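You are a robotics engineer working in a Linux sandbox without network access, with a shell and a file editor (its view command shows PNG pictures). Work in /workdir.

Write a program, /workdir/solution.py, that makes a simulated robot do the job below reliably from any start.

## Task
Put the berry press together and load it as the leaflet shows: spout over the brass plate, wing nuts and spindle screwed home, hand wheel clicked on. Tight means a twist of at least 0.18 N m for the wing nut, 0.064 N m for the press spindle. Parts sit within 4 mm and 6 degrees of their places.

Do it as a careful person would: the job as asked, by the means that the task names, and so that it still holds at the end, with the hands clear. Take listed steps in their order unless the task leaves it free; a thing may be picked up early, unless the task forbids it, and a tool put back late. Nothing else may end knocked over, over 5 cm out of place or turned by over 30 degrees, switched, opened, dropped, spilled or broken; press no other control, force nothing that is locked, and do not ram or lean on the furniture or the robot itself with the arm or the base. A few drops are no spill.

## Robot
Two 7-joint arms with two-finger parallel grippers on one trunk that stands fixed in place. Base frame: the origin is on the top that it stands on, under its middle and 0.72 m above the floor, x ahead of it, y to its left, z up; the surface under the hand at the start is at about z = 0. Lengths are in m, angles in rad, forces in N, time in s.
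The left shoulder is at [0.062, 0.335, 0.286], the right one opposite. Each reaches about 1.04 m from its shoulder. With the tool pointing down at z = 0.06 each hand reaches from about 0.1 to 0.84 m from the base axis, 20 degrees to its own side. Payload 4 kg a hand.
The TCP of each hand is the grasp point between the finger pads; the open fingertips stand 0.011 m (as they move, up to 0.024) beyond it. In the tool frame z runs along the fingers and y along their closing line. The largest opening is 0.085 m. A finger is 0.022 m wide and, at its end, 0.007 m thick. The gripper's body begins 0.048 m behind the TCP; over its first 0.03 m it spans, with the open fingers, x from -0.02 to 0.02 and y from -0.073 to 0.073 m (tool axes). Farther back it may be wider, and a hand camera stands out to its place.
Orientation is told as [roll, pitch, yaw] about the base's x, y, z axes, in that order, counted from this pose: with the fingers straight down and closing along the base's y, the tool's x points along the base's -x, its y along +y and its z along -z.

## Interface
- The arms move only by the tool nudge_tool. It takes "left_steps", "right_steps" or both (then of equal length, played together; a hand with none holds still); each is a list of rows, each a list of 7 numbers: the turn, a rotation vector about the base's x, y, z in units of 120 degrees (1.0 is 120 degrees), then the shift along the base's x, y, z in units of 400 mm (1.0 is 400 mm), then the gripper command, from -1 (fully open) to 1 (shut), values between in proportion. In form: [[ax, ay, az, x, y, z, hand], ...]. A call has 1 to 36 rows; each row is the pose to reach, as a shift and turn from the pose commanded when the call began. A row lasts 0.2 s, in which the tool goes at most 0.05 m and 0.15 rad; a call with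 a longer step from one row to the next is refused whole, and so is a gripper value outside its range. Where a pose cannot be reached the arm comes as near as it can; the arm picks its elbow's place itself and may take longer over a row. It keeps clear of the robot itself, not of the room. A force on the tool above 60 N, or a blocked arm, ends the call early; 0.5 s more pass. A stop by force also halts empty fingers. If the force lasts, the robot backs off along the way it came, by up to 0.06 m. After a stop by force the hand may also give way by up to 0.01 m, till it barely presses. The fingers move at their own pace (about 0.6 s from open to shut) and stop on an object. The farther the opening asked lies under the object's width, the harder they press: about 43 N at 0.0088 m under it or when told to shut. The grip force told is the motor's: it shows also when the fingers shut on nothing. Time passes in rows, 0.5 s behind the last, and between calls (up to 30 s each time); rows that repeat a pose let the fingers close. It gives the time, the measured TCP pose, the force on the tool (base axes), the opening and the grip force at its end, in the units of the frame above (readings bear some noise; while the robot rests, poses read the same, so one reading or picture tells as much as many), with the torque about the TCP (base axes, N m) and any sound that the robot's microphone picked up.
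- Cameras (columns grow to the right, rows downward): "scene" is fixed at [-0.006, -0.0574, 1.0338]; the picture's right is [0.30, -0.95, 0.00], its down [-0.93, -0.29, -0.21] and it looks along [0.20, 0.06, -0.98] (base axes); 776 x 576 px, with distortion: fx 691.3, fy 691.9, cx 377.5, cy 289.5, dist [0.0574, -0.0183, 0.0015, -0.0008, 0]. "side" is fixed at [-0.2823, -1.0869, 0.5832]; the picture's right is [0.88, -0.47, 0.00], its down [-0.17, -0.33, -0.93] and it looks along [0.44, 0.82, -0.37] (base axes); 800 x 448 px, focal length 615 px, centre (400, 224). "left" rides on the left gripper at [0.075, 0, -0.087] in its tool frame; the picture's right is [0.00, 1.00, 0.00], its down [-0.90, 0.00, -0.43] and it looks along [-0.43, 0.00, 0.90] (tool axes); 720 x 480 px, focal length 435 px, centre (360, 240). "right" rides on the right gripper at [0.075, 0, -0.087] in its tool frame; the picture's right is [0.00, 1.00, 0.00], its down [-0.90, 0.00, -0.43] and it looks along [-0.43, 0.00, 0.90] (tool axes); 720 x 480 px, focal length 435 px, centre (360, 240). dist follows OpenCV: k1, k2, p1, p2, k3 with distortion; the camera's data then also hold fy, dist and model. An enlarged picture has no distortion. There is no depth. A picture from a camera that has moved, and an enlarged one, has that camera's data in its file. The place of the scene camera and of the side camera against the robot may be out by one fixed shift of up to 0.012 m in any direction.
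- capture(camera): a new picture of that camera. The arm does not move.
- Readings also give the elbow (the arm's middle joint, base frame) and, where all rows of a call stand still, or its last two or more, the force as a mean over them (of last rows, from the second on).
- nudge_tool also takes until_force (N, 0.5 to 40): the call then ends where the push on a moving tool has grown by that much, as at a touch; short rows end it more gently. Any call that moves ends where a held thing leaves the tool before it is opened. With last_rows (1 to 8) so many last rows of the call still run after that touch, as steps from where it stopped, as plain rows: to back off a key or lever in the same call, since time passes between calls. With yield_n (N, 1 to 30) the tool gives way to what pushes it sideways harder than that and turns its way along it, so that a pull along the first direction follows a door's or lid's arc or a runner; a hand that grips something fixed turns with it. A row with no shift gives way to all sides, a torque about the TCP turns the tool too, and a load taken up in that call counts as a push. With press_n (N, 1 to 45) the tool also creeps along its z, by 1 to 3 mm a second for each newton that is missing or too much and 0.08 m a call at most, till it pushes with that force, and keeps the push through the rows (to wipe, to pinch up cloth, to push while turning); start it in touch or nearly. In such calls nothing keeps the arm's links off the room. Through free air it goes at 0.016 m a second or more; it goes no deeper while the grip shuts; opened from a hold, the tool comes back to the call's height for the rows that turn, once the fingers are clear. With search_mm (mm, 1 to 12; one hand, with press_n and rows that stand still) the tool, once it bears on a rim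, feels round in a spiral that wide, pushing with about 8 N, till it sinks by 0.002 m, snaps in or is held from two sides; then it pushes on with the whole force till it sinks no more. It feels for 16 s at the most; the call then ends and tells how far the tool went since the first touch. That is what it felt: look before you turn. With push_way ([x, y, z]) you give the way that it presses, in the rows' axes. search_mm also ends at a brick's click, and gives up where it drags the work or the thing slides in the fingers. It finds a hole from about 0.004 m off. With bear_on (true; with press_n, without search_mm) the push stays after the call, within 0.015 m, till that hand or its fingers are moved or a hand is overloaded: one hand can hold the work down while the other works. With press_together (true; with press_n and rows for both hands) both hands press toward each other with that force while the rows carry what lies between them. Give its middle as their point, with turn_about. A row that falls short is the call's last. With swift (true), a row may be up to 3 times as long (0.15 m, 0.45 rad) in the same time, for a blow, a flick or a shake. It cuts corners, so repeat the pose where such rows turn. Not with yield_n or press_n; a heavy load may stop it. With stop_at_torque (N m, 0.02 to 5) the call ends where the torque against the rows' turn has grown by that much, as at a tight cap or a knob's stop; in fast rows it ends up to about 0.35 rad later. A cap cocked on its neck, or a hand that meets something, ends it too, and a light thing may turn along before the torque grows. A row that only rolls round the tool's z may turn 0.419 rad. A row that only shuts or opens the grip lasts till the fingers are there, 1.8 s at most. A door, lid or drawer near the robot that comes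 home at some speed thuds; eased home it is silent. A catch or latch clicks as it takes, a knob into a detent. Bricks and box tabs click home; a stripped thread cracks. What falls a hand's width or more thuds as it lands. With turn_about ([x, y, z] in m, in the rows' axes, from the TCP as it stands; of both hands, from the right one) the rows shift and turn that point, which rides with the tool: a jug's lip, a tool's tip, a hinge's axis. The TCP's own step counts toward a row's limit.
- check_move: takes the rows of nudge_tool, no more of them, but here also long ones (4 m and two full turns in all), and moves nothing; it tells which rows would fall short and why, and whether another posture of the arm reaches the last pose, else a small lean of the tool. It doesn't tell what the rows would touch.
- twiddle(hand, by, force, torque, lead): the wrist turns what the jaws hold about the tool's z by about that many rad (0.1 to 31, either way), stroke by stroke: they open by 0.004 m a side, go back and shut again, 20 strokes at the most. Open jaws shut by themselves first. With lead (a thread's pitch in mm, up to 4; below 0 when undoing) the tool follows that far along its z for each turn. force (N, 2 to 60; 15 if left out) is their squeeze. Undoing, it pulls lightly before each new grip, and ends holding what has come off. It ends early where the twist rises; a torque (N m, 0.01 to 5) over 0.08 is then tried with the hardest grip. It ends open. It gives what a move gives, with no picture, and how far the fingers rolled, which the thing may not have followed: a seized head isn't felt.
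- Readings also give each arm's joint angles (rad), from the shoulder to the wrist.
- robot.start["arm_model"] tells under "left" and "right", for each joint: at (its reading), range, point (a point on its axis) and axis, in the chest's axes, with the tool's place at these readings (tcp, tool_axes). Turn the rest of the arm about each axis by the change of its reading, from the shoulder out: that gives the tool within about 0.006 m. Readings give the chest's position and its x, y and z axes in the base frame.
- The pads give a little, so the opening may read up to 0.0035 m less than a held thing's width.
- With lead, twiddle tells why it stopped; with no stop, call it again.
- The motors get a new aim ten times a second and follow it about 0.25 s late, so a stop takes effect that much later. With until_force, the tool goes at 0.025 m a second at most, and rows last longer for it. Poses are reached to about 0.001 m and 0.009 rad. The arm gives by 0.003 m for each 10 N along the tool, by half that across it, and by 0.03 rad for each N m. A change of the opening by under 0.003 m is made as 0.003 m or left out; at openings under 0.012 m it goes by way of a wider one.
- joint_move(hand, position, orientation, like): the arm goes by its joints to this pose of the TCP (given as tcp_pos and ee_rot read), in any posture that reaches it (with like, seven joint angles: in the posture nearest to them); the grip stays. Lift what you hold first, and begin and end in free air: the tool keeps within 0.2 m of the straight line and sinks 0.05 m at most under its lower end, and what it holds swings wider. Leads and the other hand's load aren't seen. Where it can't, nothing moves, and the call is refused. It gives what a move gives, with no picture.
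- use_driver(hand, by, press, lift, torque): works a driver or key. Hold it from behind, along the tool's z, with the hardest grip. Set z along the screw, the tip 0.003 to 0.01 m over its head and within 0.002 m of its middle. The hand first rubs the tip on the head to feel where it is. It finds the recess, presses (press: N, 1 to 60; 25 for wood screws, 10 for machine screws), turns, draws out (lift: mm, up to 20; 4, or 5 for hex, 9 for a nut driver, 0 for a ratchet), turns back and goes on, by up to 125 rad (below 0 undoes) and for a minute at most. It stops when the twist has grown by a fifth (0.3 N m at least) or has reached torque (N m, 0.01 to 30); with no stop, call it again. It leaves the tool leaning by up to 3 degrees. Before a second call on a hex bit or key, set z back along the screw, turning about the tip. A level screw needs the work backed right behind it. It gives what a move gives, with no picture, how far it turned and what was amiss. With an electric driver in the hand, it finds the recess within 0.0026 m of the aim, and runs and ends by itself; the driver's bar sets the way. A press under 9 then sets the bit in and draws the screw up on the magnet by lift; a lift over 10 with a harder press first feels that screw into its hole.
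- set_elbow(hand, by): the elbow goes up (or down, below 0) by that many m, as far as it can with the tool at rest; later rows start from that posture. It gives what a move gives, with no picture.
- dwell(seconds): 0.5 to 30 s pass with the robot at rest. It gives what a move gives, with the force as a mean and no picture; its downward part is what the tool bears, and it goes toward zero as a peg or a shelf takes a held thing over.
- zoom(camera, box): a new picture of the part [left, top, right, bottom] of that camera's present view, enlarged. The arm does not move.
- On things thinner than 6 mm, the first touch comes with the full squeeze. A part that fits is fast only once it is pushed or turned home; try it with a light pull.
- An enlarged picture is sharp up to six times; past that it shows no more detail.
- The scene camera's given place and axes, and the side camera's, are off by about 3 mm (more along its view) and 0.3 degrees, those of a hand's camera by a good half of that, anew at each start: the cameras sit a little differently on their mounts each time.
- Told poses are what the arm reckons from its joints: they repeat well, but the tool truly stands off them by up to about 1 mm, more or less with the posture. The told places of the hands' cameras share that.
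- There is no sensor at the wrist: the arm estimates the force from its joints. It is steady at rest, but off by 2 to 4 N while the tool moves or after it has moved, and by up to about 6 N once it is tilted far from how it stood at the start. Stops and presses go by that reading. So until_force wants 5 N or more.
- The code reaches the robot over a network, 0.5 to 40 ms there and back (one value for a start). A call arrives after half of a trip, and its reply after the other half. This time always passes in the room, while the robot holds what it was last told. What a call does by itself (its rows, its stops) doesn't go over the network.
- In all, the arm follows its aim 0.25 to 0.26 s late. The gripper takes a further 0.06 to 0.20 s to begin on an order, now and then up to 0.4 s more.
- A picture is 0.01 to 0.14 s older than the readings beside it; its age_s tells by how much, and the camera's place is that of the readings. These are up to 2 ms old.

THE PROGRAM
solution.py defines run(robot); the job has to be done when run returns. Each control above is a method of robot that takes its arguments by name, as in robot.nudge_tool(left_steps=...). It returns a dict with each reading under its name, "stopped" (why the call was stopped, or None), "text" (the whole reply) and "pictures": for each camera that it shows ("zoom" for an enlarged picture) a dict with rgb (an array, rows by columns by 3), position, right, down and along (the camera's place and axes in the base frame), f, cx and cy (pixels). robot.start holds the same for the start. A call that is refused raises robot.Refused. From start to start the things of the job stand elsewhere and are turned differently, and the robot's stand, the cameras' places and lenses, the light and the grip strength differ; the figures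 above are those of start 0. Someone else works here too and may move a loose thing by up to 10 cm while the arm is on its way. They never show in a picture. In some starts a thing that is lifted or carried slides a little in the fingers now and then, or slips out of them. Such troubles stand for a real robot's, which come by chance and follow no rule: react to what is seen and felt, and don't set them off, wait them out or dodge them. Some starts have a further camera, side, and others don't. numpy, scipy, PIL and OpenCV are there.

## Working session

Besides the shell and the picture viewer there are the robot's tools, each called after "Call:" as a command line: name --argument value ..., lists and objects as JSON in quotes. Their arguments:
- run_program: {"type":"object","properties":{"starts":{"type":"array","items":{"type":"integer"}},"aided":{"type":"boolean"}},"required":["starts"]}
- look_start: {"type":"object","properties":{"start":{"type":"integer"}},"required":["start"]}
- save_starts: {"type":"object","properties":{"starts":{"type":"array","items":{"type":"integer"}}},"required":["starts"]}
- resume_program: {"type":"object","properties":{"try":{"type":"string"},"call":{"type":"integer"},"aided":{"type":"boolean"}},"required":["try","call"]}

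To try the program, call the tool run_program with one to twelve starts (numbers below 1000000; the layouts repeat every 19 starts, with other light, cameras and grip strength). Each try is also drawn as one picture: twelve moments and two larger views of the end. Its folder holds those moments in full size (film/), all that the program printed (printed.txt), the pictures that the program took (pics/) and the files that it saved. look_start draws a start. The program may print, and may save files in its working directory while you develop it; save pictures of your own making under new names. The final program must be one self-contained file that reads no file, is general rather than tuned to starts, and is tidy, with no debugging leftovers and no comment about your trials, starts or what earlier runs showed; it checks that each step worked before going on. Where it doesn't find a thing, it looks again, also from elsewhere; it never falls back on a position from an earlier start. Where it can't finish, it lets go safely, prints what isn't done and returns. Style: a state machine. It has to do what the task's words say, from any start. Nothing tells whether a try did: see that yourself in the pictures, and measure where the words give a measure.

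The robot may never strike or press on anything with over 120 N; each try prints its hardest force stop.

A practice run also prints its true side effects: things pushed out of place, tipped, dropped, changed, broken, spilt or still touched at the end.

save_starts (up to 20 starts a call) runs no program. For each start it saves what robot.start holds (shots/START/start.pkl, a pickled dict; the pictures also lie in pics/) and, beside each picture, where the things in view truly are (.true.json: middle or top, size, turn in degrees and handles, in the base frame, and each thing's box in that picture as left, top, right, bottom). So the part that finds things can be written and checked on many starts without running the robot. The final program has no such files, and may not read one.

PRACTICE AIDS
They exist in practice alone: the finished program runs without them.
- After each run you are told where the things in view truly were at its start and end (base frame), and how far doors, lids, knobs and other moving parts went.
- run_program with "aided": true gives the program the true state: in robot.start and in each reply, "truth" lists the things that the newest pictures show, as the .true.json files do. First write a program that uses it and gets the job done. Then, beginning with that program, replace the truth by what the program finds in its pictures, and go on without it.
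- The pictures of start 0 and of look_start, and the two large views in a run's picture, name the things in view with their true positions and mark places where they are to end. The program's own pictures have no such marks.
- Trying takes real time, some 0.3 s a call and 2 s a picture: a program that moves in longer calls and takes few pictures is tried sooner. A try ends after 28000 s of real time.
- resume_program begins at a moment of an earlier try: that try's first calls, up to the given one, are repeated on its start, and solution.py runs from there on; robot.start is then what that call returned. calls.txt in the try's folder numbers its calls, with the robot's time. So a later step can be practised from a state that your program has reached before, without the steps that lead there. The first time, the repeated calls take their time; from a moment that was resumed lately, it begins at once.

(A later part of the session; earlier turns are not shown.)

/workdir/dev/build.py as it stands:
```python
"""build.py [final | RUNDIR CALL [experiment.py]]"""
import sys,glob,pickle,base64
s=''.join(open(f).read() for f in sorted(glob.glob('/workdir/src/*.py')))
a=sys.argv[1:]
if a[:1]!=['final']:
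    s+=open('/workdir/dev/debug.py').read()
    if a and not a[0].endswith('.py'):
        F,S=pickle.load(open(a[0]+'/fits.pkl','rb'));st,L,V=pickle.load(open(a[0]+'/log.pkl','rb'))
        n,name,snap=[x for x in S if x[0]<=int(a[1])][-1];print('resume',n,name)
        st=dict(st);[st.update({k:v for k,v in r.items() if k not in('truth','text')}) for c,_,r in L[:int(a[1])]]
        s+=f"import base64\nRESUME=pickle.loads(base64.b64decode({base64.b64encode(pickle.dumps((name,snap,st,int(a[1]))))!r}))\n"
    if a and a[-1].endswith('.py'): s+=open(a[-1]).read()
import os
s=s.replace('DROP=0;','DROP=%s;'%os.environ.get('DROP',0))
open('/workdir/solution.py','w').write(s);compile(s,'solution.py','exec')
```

```bash
cd /workdir; python dev/build.py final; awk 'length>120' solution.py; wc -l solution.py; cp solution.py dev/final_048.py; diff dev/final_047.py dev/final_048.py; python -c "import ast;ast.parse(open('solution.py').read())"; ls runs | tail -5
```

```text
2150 solution.py
1728,1729c1728
<     TWIST_SCATTER = 0.06      # N m by which one reading of the twist is commonly off
<     TWIST_PROOF = 0.55        # N m by which the readings together have to exceed what counts as tight
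---
>     TWIST_PROOF = 0.6         # N m by which the noisy readings of the twist together have to exceed what is tight
2069c2068
<             proof = max(0, proof + twist - thread.tight - self.TWIST_SCATTER)
---
>             proof = max(0, proof + twist - thread.tight)
046_start120
046_start121
046_start122
046_start62
046_start66
```

```bash
cd /workdir; cat src/00_head.py src/30_arm.py
```

```text
"""Put the berry press together and load it, in the order of the leaflet.

Things are found by fitting models of their edges to the pictures of the hand cameras. A state machine (Job)
takes one part after the other to the press and checks it there by sight, twist or sound. After a setback it
empties the hands, looks again and repeats the step.
"""

import collections
import contextlib
import enum
import functools
import heapq
import itertools

import cv2
import numpy as np
from scipy.spatial import ConvexHull
from scipy.spatial.transform import Rotation

cv2.setNumThreads(1)

MM = 0.001
DEG = np.pi / 180
X, Y, Z = np.eye(3)
HANDS = ("left", "right")

# Which of the turns about and shifts along x, y and z a fit may make.
ANY_WAY, UPRIGHT, ON_TABLE = (1, 1, 1, 1, 1, 1), (0, 0, 1, 1, 1, 1), (0, 0, 1, 1, 1, 0)
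SHIFT_ONLY, SIDEWAYS = (0, 0, 0, 1, 1, 1), (0, 0, 0, 1, 1, 0)


# ----------------------------------------------------------------------------
# Poses (4 x 4 matrices, in metres)
# ----------------------------------------------------------------------------

def unit(v):
    v = np.asarray(v, float)
    return v / np.maximum(np.linalg.norm(v, axis=-1, keepdims=True), 1e-12)


def rot(vector):
    return Rotation.from_rotvec(vector).as_matrix()


def rotvec(matrix):
    return Rotation.from_matrix(matrix[..., :3, :3]).as_rotvec()


def pose(position=(0, 0, 0), axes=np.eye(3)):
    position, axes = np.asarray(position, float), np.asarray(axes, float)
    out = np.zeros(np.broadcast_shapes(position.shape[:-1], axes.shape[:-2]) + (4, 4))
    out[..., :3, :3], out[..., :3, 3], out[..., 3, 3] = axes, position, 1
    return out


def turn(vector):
    return pose(axes=rot(vector))


def inv(frame):
    return np.linalg.inv(frame)


def apply(frame, points):
    """Points given in `frame`, told in the frame's parent; frames may be stacked."""
    points = np.asarray(points)
    if points.ndim == 1:
        return frame[..., :3, :3] @ points + frame[..., :3, 3]
    return points @ np.swapaxes(frame[..., :3, :3], -1, -2) + frame[..., None, :3, 3]


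def angle(a, b):
    return np.arccos(np.clip(np.sum(unit(a) * unit(b), -1), -1, 1))


def swing(a, b):
    """The rotation vector of the shortest turn from direction a to direction b."""
    return unit(np.cross(a, b)) * angle(a, b)[..., None]


def wrap(a):
    return (a + np.pi) % (2 * np.pi) - np.pi


def heading(v):
    return np.arctan2(v[..., 1], v[..., 0])


def compass(a):
    return np.stack([np.cos(a), np.sin(a), np.zeros_like(a)], -1)


# ----------------------------------------------------------------------------
# The arms
# ----------------------------------------------------------------------------

DOWN = np.diag([-1.0, 1.0, -1.0])
CAMERA_MOUNT = pose((0.075, 0, -0.087), rot(-25.46 * DEG * Y) @ rot(90 * DEG * Z))
CAMERA_F, CAMERA_WIDTH, CAMERA_HEIGHT = 435, 720, 480
WIDE_OPEN = 85               # mm
SLACK, LET_GO = 12, 6        # mm by which the fingers open wider than a part, to take it and to let it go
HOVER = 0.01                 # m by which a part waits above its base for the last look
FIRST_STROKE = 270 * DEG     # how far a thread is started before the first new grip
GIVE = 0.03                  # rad by which the hand yields to each N m


class Setback(Exception):
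    """A step did not work; the state machine decides how to go on."""


class Lost(Setback):
    """A thing is not where it was thought to be."""


def tool_axes(yaw, lean=0.0, lean_to=None):
    """Fingers down with the camera on the side `yaw`, then the wrist leant toward `lean_to`."""
    lean_to = yaw if lean_to is None else lean_to
    return rot(lean * compass(lean_to + np.pi / 2)) @ rot((yaw + np.pi) * Z) @ DOWN


def roll_between(start, goal):
    """The turn about the z axis that is left between two poses once that axis has swung from one to the other."""
    return rotvec((rot(swing(start[:3, 2], goal[:3, 2])) @ start[:3, :3]).T @ goal[:3, :3])[2]


def between(start, goal, shares, extra_roll=0.0):
    """Poses on the way from start to goal: a straight line, a swing of the fingers and a roll about them."""
    shares = np.asarray(shares, float)[:, None]
    tilt, roll = swing(start[:3, 2], goal[:3, 2]), roll_between(start, goal) + extra_roll
    axes = rot(shares * tilt) @ start[:3, :3] @ rot(shares * roll * Z)
    return pose(start[:3, 3] + shares * (goal[:3, 3] - start[:3, 3]), axes)


def stepped(poses, shift=0.04, swivel=0.13):
    """The way through the poses, without the first, cut into steps no longer than given."""
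    steps = []
    for a, b in zip(poses[:-1], poses[1:]):
        length = max(np.linalg.norm(b[:3, 3] - a[:3, 3]) / shift, np.linalg.norm(rotvec(inv(a) @ b)) / swivel)
        if length > 1e-6 or not steps:
            steps.extend(between(a, b, np.linspace(0, 1, int(length) + 2)[1:]))
    return np.array(steps).reshape(-1, 4, 4)


def stroke(by, step=0.3):
    """Turns about the fingers, up to the angle `by`; above zero they screw a thread in."""
    return turn(np.outer(np.linspace(0, by, int(abs(by) / step) + 2)[1:], Z))


def flipped(joints):
    """Whether the wrist is bent the other way than usual, from where it is hard to unwind."""
    return joints[5] < 0 or abs(joints[4]) > 2.4


class Chain:
    """The joints of one arm, to foresee its postures."""

    def __init__(self, model, chest):
        self.at, self.limits = np.array(model["at"]), np.array(model["range"])
        self.points, self.axes = apply(chest, model["point"]), unit(model["axis"]) @ chest[:3, :3].T
        self.tool = chest @ pose(model["tcp"], rot(rotvec(np.array(model["tool_axes"]).T)))
        self.spins = np.cross(np.eye(3), self.axes[:, None])
        self.shoulder = self.points[1]
        corners = np.vstack([self.points[[1, 3, 5]], self.tool[:3, 3]])
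        self.upper, self.fore, self.hand = np.linalg.norm(np.diff(corners, axis=0), axis=1)

    def forward(self, joints):
        change = (joints - self.at)[:, None, None]
        turns = np.eye(3) + np.sin(change) * self.spins + (1 - np.cos(change)) * self.spins @ self.spins
        links = pose(self.points - (turns @ self.points[..., None])[..., 0], turns)
        links = np.array(list(itertools.accumulate(links, np.matmul)))
        points = (links[:, :3, :3] @ self.points[..., None])[..., 0] + links[:, :3, 3]
        return links[-1] @ self.tool, points, (links[:, :3, :3] @ self.axes[..., None])[..., 0]

    def follow(self, joints, tools):
        """The last joint angles, and elbow and wrist along the way, as the tool runs through the poses.

        None where a joint would come to its end.
        """
        bends = []
        room = np.minimum(0.04, np.minimum(joints - self.limits[:, 0], self.limits[:, 1] - joints) - 0.02)
        for goal in tools:
            for _ in range(8):
                tool, points, axes = self.forward(joints)
                error = np.r_[goal[:3, 3] - tool[:3, 3], np.cross(tool[:3, :3].T, goal[:3, :3].T).sum(0) / 2]
                if np.abs(error).max() < 0.004:
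                    break
                jacobian = np.vstack([np.cross(axes, tool[:3, 3] - points).T, axes.T])
                joints = joints + jacobian.T @ np.linalg.solve(jacobian @ jacobian.T + 2e-4 * np.eye(6), error)
            else:
                return None
            if np.any(joints < self.limits[:, 0] + room) or np.any(joints > self.limits[:, 1] - room):
                return None
            bends.append(points[[3, 5]])
        return joints, np.array(bends)

    def strain(self, tools):
        """How awkward each tool pose is with the elbow up: near 0 for easy, 1 near a joint's end, else infinite."""
        reach = tools[..., :3, 3] - self.hand * tools[..., :3, 2] - self.shoulder
        span, out = np.linalg.norm(reach, axis=-1), unit(reach)
        bend = np.arccos(np.clip((span ** 2 - self.upper ** 2 - self.fore ** 2) / (2 * self.upper * self.fore), -1, 1))
        rise = np.arctan2(self.fore * np.sin(bend), self.upper + self.fore * np.cos(bend))[..., None]
        hinge = unit(np.cross(Z, out))
        forearm = unit(reach - self.upper * (np.cos(rise) * out + np.sin(rise) * np.cross(out, hinge)))
        fingers = tools[..., :3, 2]
        middle = unit(forearm + fingers)
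        hinge = hinge - 2 * middle * np.sum(middle * hinge, -1, keepdims=True)
        roll, wrist = angle(hinge, -tools[..., :3, 1]), angle(forearm, fingers)
        room = np.minimum.reduce([2.5 - bend, 0.4 * (bend - 0.4), 2.0 - wrist, 0.4 * (2.9 - roll), out[..., 0] + 0.2])
        return np.where(room > 0, np.exp(-np.maximum(room, 0) / 0.12) + 0.06 * roll, np.inf)


class Link:
    """The line to the robot, with the newest readings and the sounds that were picked up."""

    def __init__(self, robot):
        self.robot, self.readings, self.heard = robot, robot.start, ""

    def call(self, control, **arguments):
        try:
            reply = getattr(self.robot, control)(**arguments)
        except self.robot.Refused as refusal:
            raise Setback(f"{control} was refused: {refusal}") from refusal
        if "left_tcp_pos" in reply:
            self.readings = reply
        self.heard += str(reply.get("heard") or "")
        return reply


class Arm:
    """One arm with its hand and camera."""

    DETOURS = (((0, 0), 0), ((0.01, 0.01), 1), ((0.05, 0), 0), ((0, 0.05), 0), ((0.06, 0.06), 0.7), ((0.15, 0.15), 0))

    def __init__(self, link, name, scene):
        start = link.robot.start
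        self.link, self.name, self.scene = link, name, scene
        self.side = 1 if name == "left" else -1
        self.chain = Chain(start["arm_model"][name], pose(start["chest position"], np.array(start["chest axes"]).T))
        self.rest = pose((0.43, 0.47 * self.side, 0.38), tool_axes(0.35 * self.side))
        self.mount, self.calibrated = CAMERA_MOUNT, False
        self.aim = self.tool      # the pose that the arm is told to hold
        self.astray = False       # whether its last move ended elsewhere than planned
        self.asked_gap = WIDE_OPEN
        self.held = None          # the part in the fingers
        self.in_hand = None       # its pose in the tool's axes
        self.hold = None          # the grip by which it was taken
        self.depth_error = None   # by how much the one camera misjudges its distance

    # Readings

    def reading(self, what):
        return np.array(self.link.readings[f"{self.name}_{what}"], float)

    @property
    def tool(self):
        return pose(self.reading("tcp_pos"), Rotation.from_euler("xyz", self.reading("ee_rot")).as_matrix() @ DOWN)

    @property
    def gap(self):
        return float(self.reading("finger_gap")) / MM

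    def hand_solids(self):
        solids = [(finger_shape(round(self.gap)), self.tool), (PALM, self.tool)]
        return solids + [(self.held.shape, self.tool @ self.in_hand)] if self.held else solids

    def arm_solids(self):
        shoulder, elbow, wrist = self.chain.forward(self.reading("joint angles"))[1][[1, 3, 5]]
        return [(UPPER_ARM, pose(shoulder, rot(swing(Z, elbow - shoulder)))),
                (FOREARM, pose(elbow, rot(swing(Z, wrist - elbow))))]

    # Plain moves

    def _rows(self, tools):
        start, turns = self.aim, [np.zeros(3)]
        for vector in rotvec(tools[:, :3, :3] @ start[:3, :3].T):
            turns.append(min(vector, vector - 2 * np.pi * unit(vector), key=lambda v: np.linalg.norm(v - turns[-1])))
        turns = np.array(turns[1:]) / (120 * DEG)
        grip = np.full(len(tools), np.clip(1 - 2 * self.asked_gap / WIDE_OPEN, -1, 1))
        return {f"{self.name}_steps": np.column_stack([turns, (tools[:, :3, 3] - start[:3, 3]) / 0.4, grip]).tolist()}

    def run(self, tools, **options):
        """Play the poses as rows. Gives why the arm was stopped, or None."""
        for chunk in np.array_split(np.asarray(tools), (len(tools) + 33) // 34):
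            while len(chunk):
                if self.astray:
                    chunk = np.concatenate([stepped([self.aim, chunk[0]]), chunk[1:]])
                far = np.flatnonzero(np.linalg.norm(rotvec(inv(self.aim) @ chunk), axis=1) > 2.9)
                now, chunk = np.split(chunk, [far[0] if len(far) else len(chunk)])
                stopped = self.link.call("nudge_tool", **self._rows(now), **options)["stopped"]
                end = now[-1] @ pose(apply(inv(now[-1]), self.tool[:3, 3]) * Z * ("press_n" in options))
                self.astray = bool(stopped) or np.abs(self.tool - end)[:3, 3].max() > 4 * MM
                self.aim = self.tool if self.astray else end
                if stopped:
                    return stopped
        return None

    def line(self, *goals, speed=0.1, **options):
        """Go straight through the goals, at `speed` m/s."""
        return self.run(stepped([self.aim, *goals], speed * 0.2, min(0.13, 0.03 + speed)), **options)

    def settle(self, goal):
        """Go to a pose close by in free air, and make up for what a load has drawn the arm off its aim."""
        for _ in range(3):
            self.line(goal, speed=0.04)
            if np.linalg.norm((self.tool - goal)[:3, 3]) < 1.2 * MM:
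                return
            self.aim, self.astray = self.tool, True

    def grip(self, gap):
        self.asked_gap = gap
        self.run([self.aim])

    def unload(self, gap):
        """Open the fingers; gives the force and the twist that they bore.

        The twist shows both in the wrist's torque and in how far the hand springs on as it lets go.
        """
        tool, force, torque = self.tool, self.reading("force"), self.reading("torque")[2]
        self.grip(gap)
        twists = torque - self.reading("torque")[2], roll_between(tool, self.tool) / GIVE
        return force - self.reading("force"), np.mean(twists)

    def release(self, gap):
        """Open the fingers; what they held is taken to be where it was let go."""
        if self.held:
            self.held.pose = self.tool @ self.in_hand
        self.held = self.in_hand = None
        self.grip(gap)

    # Planned moves

    def body_points(self, gap=None):
        """Points on the hand as it travels, and on what it holds, in the tool's axes."""
        gap = gap or (self.gap if self.held else self.asked_gap)
        points = [finger_shape(round(min(gap, WIDE_OPEN))).surface, PALM.surface]
        if self.held:
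            points.append(apply(self.in_hand, self.held.shape.surface))
        return np.vstack(points)

    def _margin(self, tools, bends):
        """How well hand and forearm keep clear on a way: by 0.02, 0.01 or 0 m.

        Near a tight end less is needed, but only from what makes that end tight; at the goal nothing may be touched.
        """
        rooms = self.scene.rooms(self, tools, self.body_points()[::3])
        forearm = bends[:, :1] + np.linspace(0.3, 1, 8)[:, None] * (bends[:, 1:] - bends[:, :1])
        arm_room = clearance(forearm, self.scene.obstacles(self), 0.06)
        gone = np.r_[0, np.cumsum(np.linalg.norm(np.diff(tools[:, :2, 3], axis=0), axis=1))]
        leaving, arriving = rooms[:, :1] - 4 * MM, np.maximum(rooms[:, -1:] - 4 * MM, 2.5 * MM)
        for margin in (0.02, 0.01):
            needs = np.minimum(leaving + 5 * margin * gone, arriving + 5 * margin * (gone[-1] - gone))
            if (np.all(rooms >= np.clip(needs.min(0), np.minimum(needs, margin / 2), margin))
                    and arm_room.min() > min(arm_room[0], arm_room[-1], 0.045 + margin) - 0.005):
                return margin
        return 0

    def reaches(self, tools):
        """Whether the robot finds every pose of this way in reach."""
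        some = np.unique(np.linspace(0, len(tools) - 1, 36).round().astype(int))
        return "fall short" not in self.link.call("check_move", **self._rows(tools[some]))["text"]

    def _ways(self, goal, forward, righted):
        """Yield ways up, across and down to the goal, at several heights and rolling either way round.

        At the top they lie `forward` of their two ends, with the fingers `righted` by that share.
        """
        start = self.aim
        heights = [0] + [z for z in (0.14, 0.2, 0.26, 0.34, 0.42) if z > min(start[2, 3], goal[2, 3]) + 0.02]
        for height in heights:
            a, b = (pose(end[:3, 3] + (x, 0, max(0, height - end[2, 3])),
                         rot(righted * swing(end[:3, 2], -Z)) @ end[:3, :3]) for x, end in zip(forward, (start, goal)))
            roll = roll_between(a, b)
            for extra in (0, -np.copysign(2 * np.pi, roll)):
                count = int(max(abs(roll + extra) / 0.3, np.linalg.norm((b - a)[:3, 3]) / 0.15)) + 2
                yield stepped([start, *between(a, b, np.linspace(0, 1, count), extra), goal])

    def route(self, goal, then=()):
        """A clear way to the goal that does not flip the wrist and lets the arm go on through `then`, or None."""
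        joints, onward, tight = self.reading("joint angles"), stepped([goal, *then]), []
        for forward, righted in self.DETOURS:
            ways = []
            for way in self._ways(goal, forward, righted):
                posture = self.chain.follow(joints, way)
                if posture and flipped(posture[0]) <= flipped(joints) and self.chain.follow(posture[0], onward):
                    ways.append((len(way) + 15 * np.abs(posture[0][[4, 6]]).sum(), way, posture[1]))
            for _, way, bends in sorted(ways, key=lambda entry: entry[0]):
                margin = self._margin(np.concatenate([[self.aim], stepped([self.aim, *way], 0.02)]), bends)
                if margin == 0.02 and self.reaches(np.concatenate([way, onward])):
                    return way
                tight += [way] * (margin == 0.01)
        return next((way for way in tight[:3] if self.reaches(np.concatenate([way, onward]))), None)

    def travel(self, way):
        if not self.held and self.gap > self.asked_gap + SLACK:
            self.grip(self.asked_gap)
        stopped = self.run(np.concatenate([way, way[-1:]]))
        if stopped or np.linalg.norm(self.tool[:3, 3] - way[-1][:3, 3]) > 0.008:
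            raise Setback(f"the {self.name} arm did not arrive ({stopped})")
        self.aim = between(self.aim, self.tool, [0.25])[0]

    def go(self, goal, then=()):
        """Travel to the goal if there is a way; tells whether there was."""
        way = self.route(goal, then)
        if way is not None:
            self.travel(way)
        return way is not None

    def rise(self, height):
        """Straight up, as far toward `height` as the arm gets."""
        way = stepped([self.aim, pose(Z * max(0, height - self.aim[2, 3])) @ self.aim], 0.03)
        while len(way) and not self.chain.follow(self.reading("joint angles"), way):
            way = way[:-1]
        if len(way) and self.run(way, until_force=12):
            raise Setback(f"the {self.name} hand has met something above it")

    @property
    def parked(self):
        return np.abs(self.tool - self.rest).max() < 0.02

    def withdraw(self):
        """Let go of whatever the fingers press on, and draw them straight back."""
        if self.reading("gripper_force") > 5 and self.gap > 1:
            self.release(min(WIDE_OPEN, self.gap + SLACK))
        self.line(self.aim @ pose(-0.04 * Z))

    def park(self):
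        """Go to the resting pose, out of the other arm's way, with the elbow up and the wrist unwound."""
        if not self.parked and not self.go(self.rest):
            self.rise(self.rest[2, 3] + 0.04)
            self.go(self.rest)
        easy = np.array([-0.35, 0.1, 0, 1.55, 0, 1.5, 0])
        if not self.parked or np.abs(self.reading("joint angles") - easy).max() > 0.7:
            with contextlib.suppress(Setback):
                self.link.call("joint_move", hand=self.name, position=self.rest[:3, 3].tolist(), like=easy.tolist(),
                               orientation=Rotation.from_matrix(self.rest[:3, :3] @ DOWN).as_euler("xyz").tolist())
            self.aim = self.tool
        if not self.parked:
            raise Setback(f"the {self.name} arm finds no way to its resting pose")

    # The camera

    def look(self, at=None, radius=None):
        """A view from the hand's camera, enlarged about the point `at` if one is given."""
        camera = self.tool @ self.mount
        if at is None:
            data = self.link.call("capture", camera=self.name)["pictures"][self.name]
        else:
            x, y, depth = apply(inv(camera), at)
            depth = max(depth, 0.03)
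            half = np.clip(CAMERA_F * radius / depth, 40, CAMERA_HEIGHT / 2) * np.array([1.5, 1])
            size = np.array([CAMERA_WIDTH, CAMERA_HEIGHT])
            middle = np.clip(size / 2 + CAMERA_F * np.array([x, y]) / depth, half, size - half)
            box = np.r_[middle - half, middle + half].round().astype(int).tolist()
            data = self.link.call("zoom", camera=self.name, box=box)["pictures"]["zoom"]
        return View(Picture(data), camera, self.hand_solids()[:1] + self.scene.other(self).hand_solids()[:2])

    def calibrate(self):
        """Find how the camera sits on the hand from where it sees the finger pads."""
        views = [self.look(apply(self.tool, (0, side * 0.046, -0.008)), 0.022) for side in (-1, 1)]
        views = [View(view.picture, CAMERA_MOUNT) for view in views]
        pads = pad_shape(self.gap)
        starts = pose(list(itertools.product((-3 * MM, 0, 3 * MM), repeat=3)))
        found, scores = fit(pads, starts, views, (3, 2, 1.5, 1, 1, 0.5, 0.5, 0.3), 200, SHIFT_ONLY)
        found, scores = fit(pads, found[:1], views, (0.5, 0.5, 0.3, 0.3) + (0.15,) * 8)
        good = scores[0] > 0.6 and np.linalg.norm(rotvec(found[0])) < 1.5 * DEG
        if good:
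            self.mount = inv(found[0]) @ CAMERA_MOUNT
        return good

    def inspect(self, at, *frames, variant=0):
        """Look at a point from two places side by side. For each (point, radius) in `frames`, gives both views."""
        self.asked_gap = WIDE_OPEN
        far = max(0.2, 3 * min(radius for _, radius in frames))
        back = pose(-CAMERA_MOUNT[:3, 3] - far * rot(-15 * DEG * Y) @ Z)
        tools = pose(at, [tool_axes(yaw * DEG, lean * DEG) for lean in (0, 15, 30) for yaw in ALL_ROUND]) @ back
        pairs = np.stack([tools @ pose(side * 0.33 * far * Y) for side in (-1, 1)], 1)
        costs = (self.chain.strain(pairs).sum(1) + angle(tools[:, :3, 2], -Z)
                 + 0.1 * np.linalg.norm(rotvec(inv(self.tool) @ tools), axis=1)
                 + bool(variant) * np.random.default_rng(variant).uniform(0, 2, len(tools)))
        for pair in pairs[np.argsort(costs)[:min(30, np.isfinite(costs).sum())]]:
            first, second = sorted(pair, key=lambda tool: np.linalg.norm(tool[:3, 3] - self.tool[:3, 3]))
            if (self.scene.room(self, between(first, second, np.linspace(0, 1, 5)), self.body_points()).min() > 0.015
                    and self.go(first, [second])):
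                views = [self.look(*frame) for frame in frames]
                self.travel(stepped([first, second]))
                return [[view, self.look(*frame)] for view, frame in zip(views, frames)]
        raise Setback(f"the {self.name} hand finds no place to look from")

    # Holding

    def take(self, part, grip):
        """From just before the part: look once more, close in and grasp."""
        view = self.look(part.centre, part.shape.radius + 0.01).behind(self.scene.solids([part]))
        camera = view.camera
        seen, share = refine(part, (inv(camera) @ part.pose)[None], [view.within(camera)], 2, SIDEWAYS)
        if share < 0.25:
            raise Lost(f"the {part.name} is no longer where it was seen")
        if np.linalg.norm((camera @ seen - part.pose)[:3, 3]) > 2.5 * MM:
            raise Setback(f"the {part.name} has shifted")
        part.pose = (camera @ seen + part.pose) / 2
        goal = part.pose @ grip.tool
        self.line(goal @ pose(apply(inv(goal), self.aim[:3, 3]) * Z), goal, speed=0.02, until_force=8)
        if np.linalg.norm((self.aim - goal)[:3, 3]) > 2 * MM:
            raise Setback(f"the fingers met something on the way to the {part.name}")
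        self.grip(max(0, grip.width - part.squeeze))
        if not self.feels(grip):
            self.grip(min(WIDE_OPEN, max(grip.width, self.gap) + SLACK))
            raise Setback(f"the fingers did not close on the {part.name}")
        self.held, self.hold, self.in_hand, self.depth_error = part, grip, inv(grip.tool), np.zeros(3)
        part.handled = True
        seen, centre = self._see_held(), apply(inv(self.tool), part.centre)
        sight = unit(centre - self.mount[:3, 3])
        self.depth_error = sight * np.clip((apply(seen, part.shape.centre) - centre) @ sight / 2, -MM, MM)

    def set_down(self):
        """Lower the held part till it bears on something, and let go."""
        height = apply(self.aim, self.body_points())[:, 2].min()
        self.line(pose(-(height + 0.005) * Z) @ self.aim, speed=0.015, until_force=6)
        self.release(min(WIDE_OPEN, self.gap + SLACK))

    def feels(self, grip=None):
        """Whether the fingers have stopped on something, and on something as wide as the grip if one is given."""
        return self.gap > self.asked_gap + 0.6 and (grip is None or abs(self.gap - grip.width + 1) < 4.5)

    def _see_held(self):
        """The pose of the held part in the tool's axes, as the hand's camera sees it.

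        One picture does not tell the distance of a part that is seen from its side, nor the tilt of a rounded one.
        """
        part = self.held
        centre = apply(self.in_hand, part.shape.centre)
        sight = turn(swing(Z, (centre - self.mount[:3, 3]) * (X + Z)))
        views = [self.look(apply(self.tool, centre), part.shape.radius + 0.008).within(self.tool @ sight)]
        pads = pose((finger_reach(self.gap) - 7) * MM * Z)
        starts = inv(sight) @ pads @ turn(np.outer((0, -6, 6, -14, 14), DEG * Y)) @ inv(pads)
        starts = starts @ pose(self.depth_error) @ self.in_hand
        shifts = (1, 1, self.hold.final and not part.shape.rounded)
        seen, _ = refine(part, starts[:1], views, 3, (0, 0, 0, *shifts))
        if not part.shape.rounded:
            slender = bool(part.period or part.thread)
            tipped, _ = refine(part, np.array([*starts, seen]), views, 3, (slender, 1, slender, *shifts))
            options = np.array([seen, tipped, tipped @ turn(-rotvec(inv(seen) @ tipped) * Z)])
            seen = max(options, key=lambda at: refine(part, at[None], views, 1, (0, 0, 0, *shifts))[1]
                       - 0.4 * np.linalg.norm(rotvec(inv(options[0]) @ at)))
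        return sight @ seen

    def check_hold(self):
        """Feel and see how the part sits in the fingers; gives how far it has slid, in m."""
        part, before = self.held, self.in_hand
        if not self.feels(self.hold):
            raise Setback(f"the {part.name} no longer sits in the fingers")
        self.in_hand = pose(-self.depth_error) @ self._see_held()
        return np.linalg.norm(apply(self.in_hand - before, part.shape.corners), axis=1).max()
```

```bash
cd /workdir; cmp solution.py dev/final_048.py && echo same; grep -n -i "truth\|open(\|pickle\|debug\|imwrite\|TWIST_SCATTER" solution.py; grep -n "print(" solution.py
```

```text
same
1758:                print(f"Setback: {setback}.")
2145:        print(f"Not done: {', '.join(left)}." if left else "The press is together and loaded.")
```

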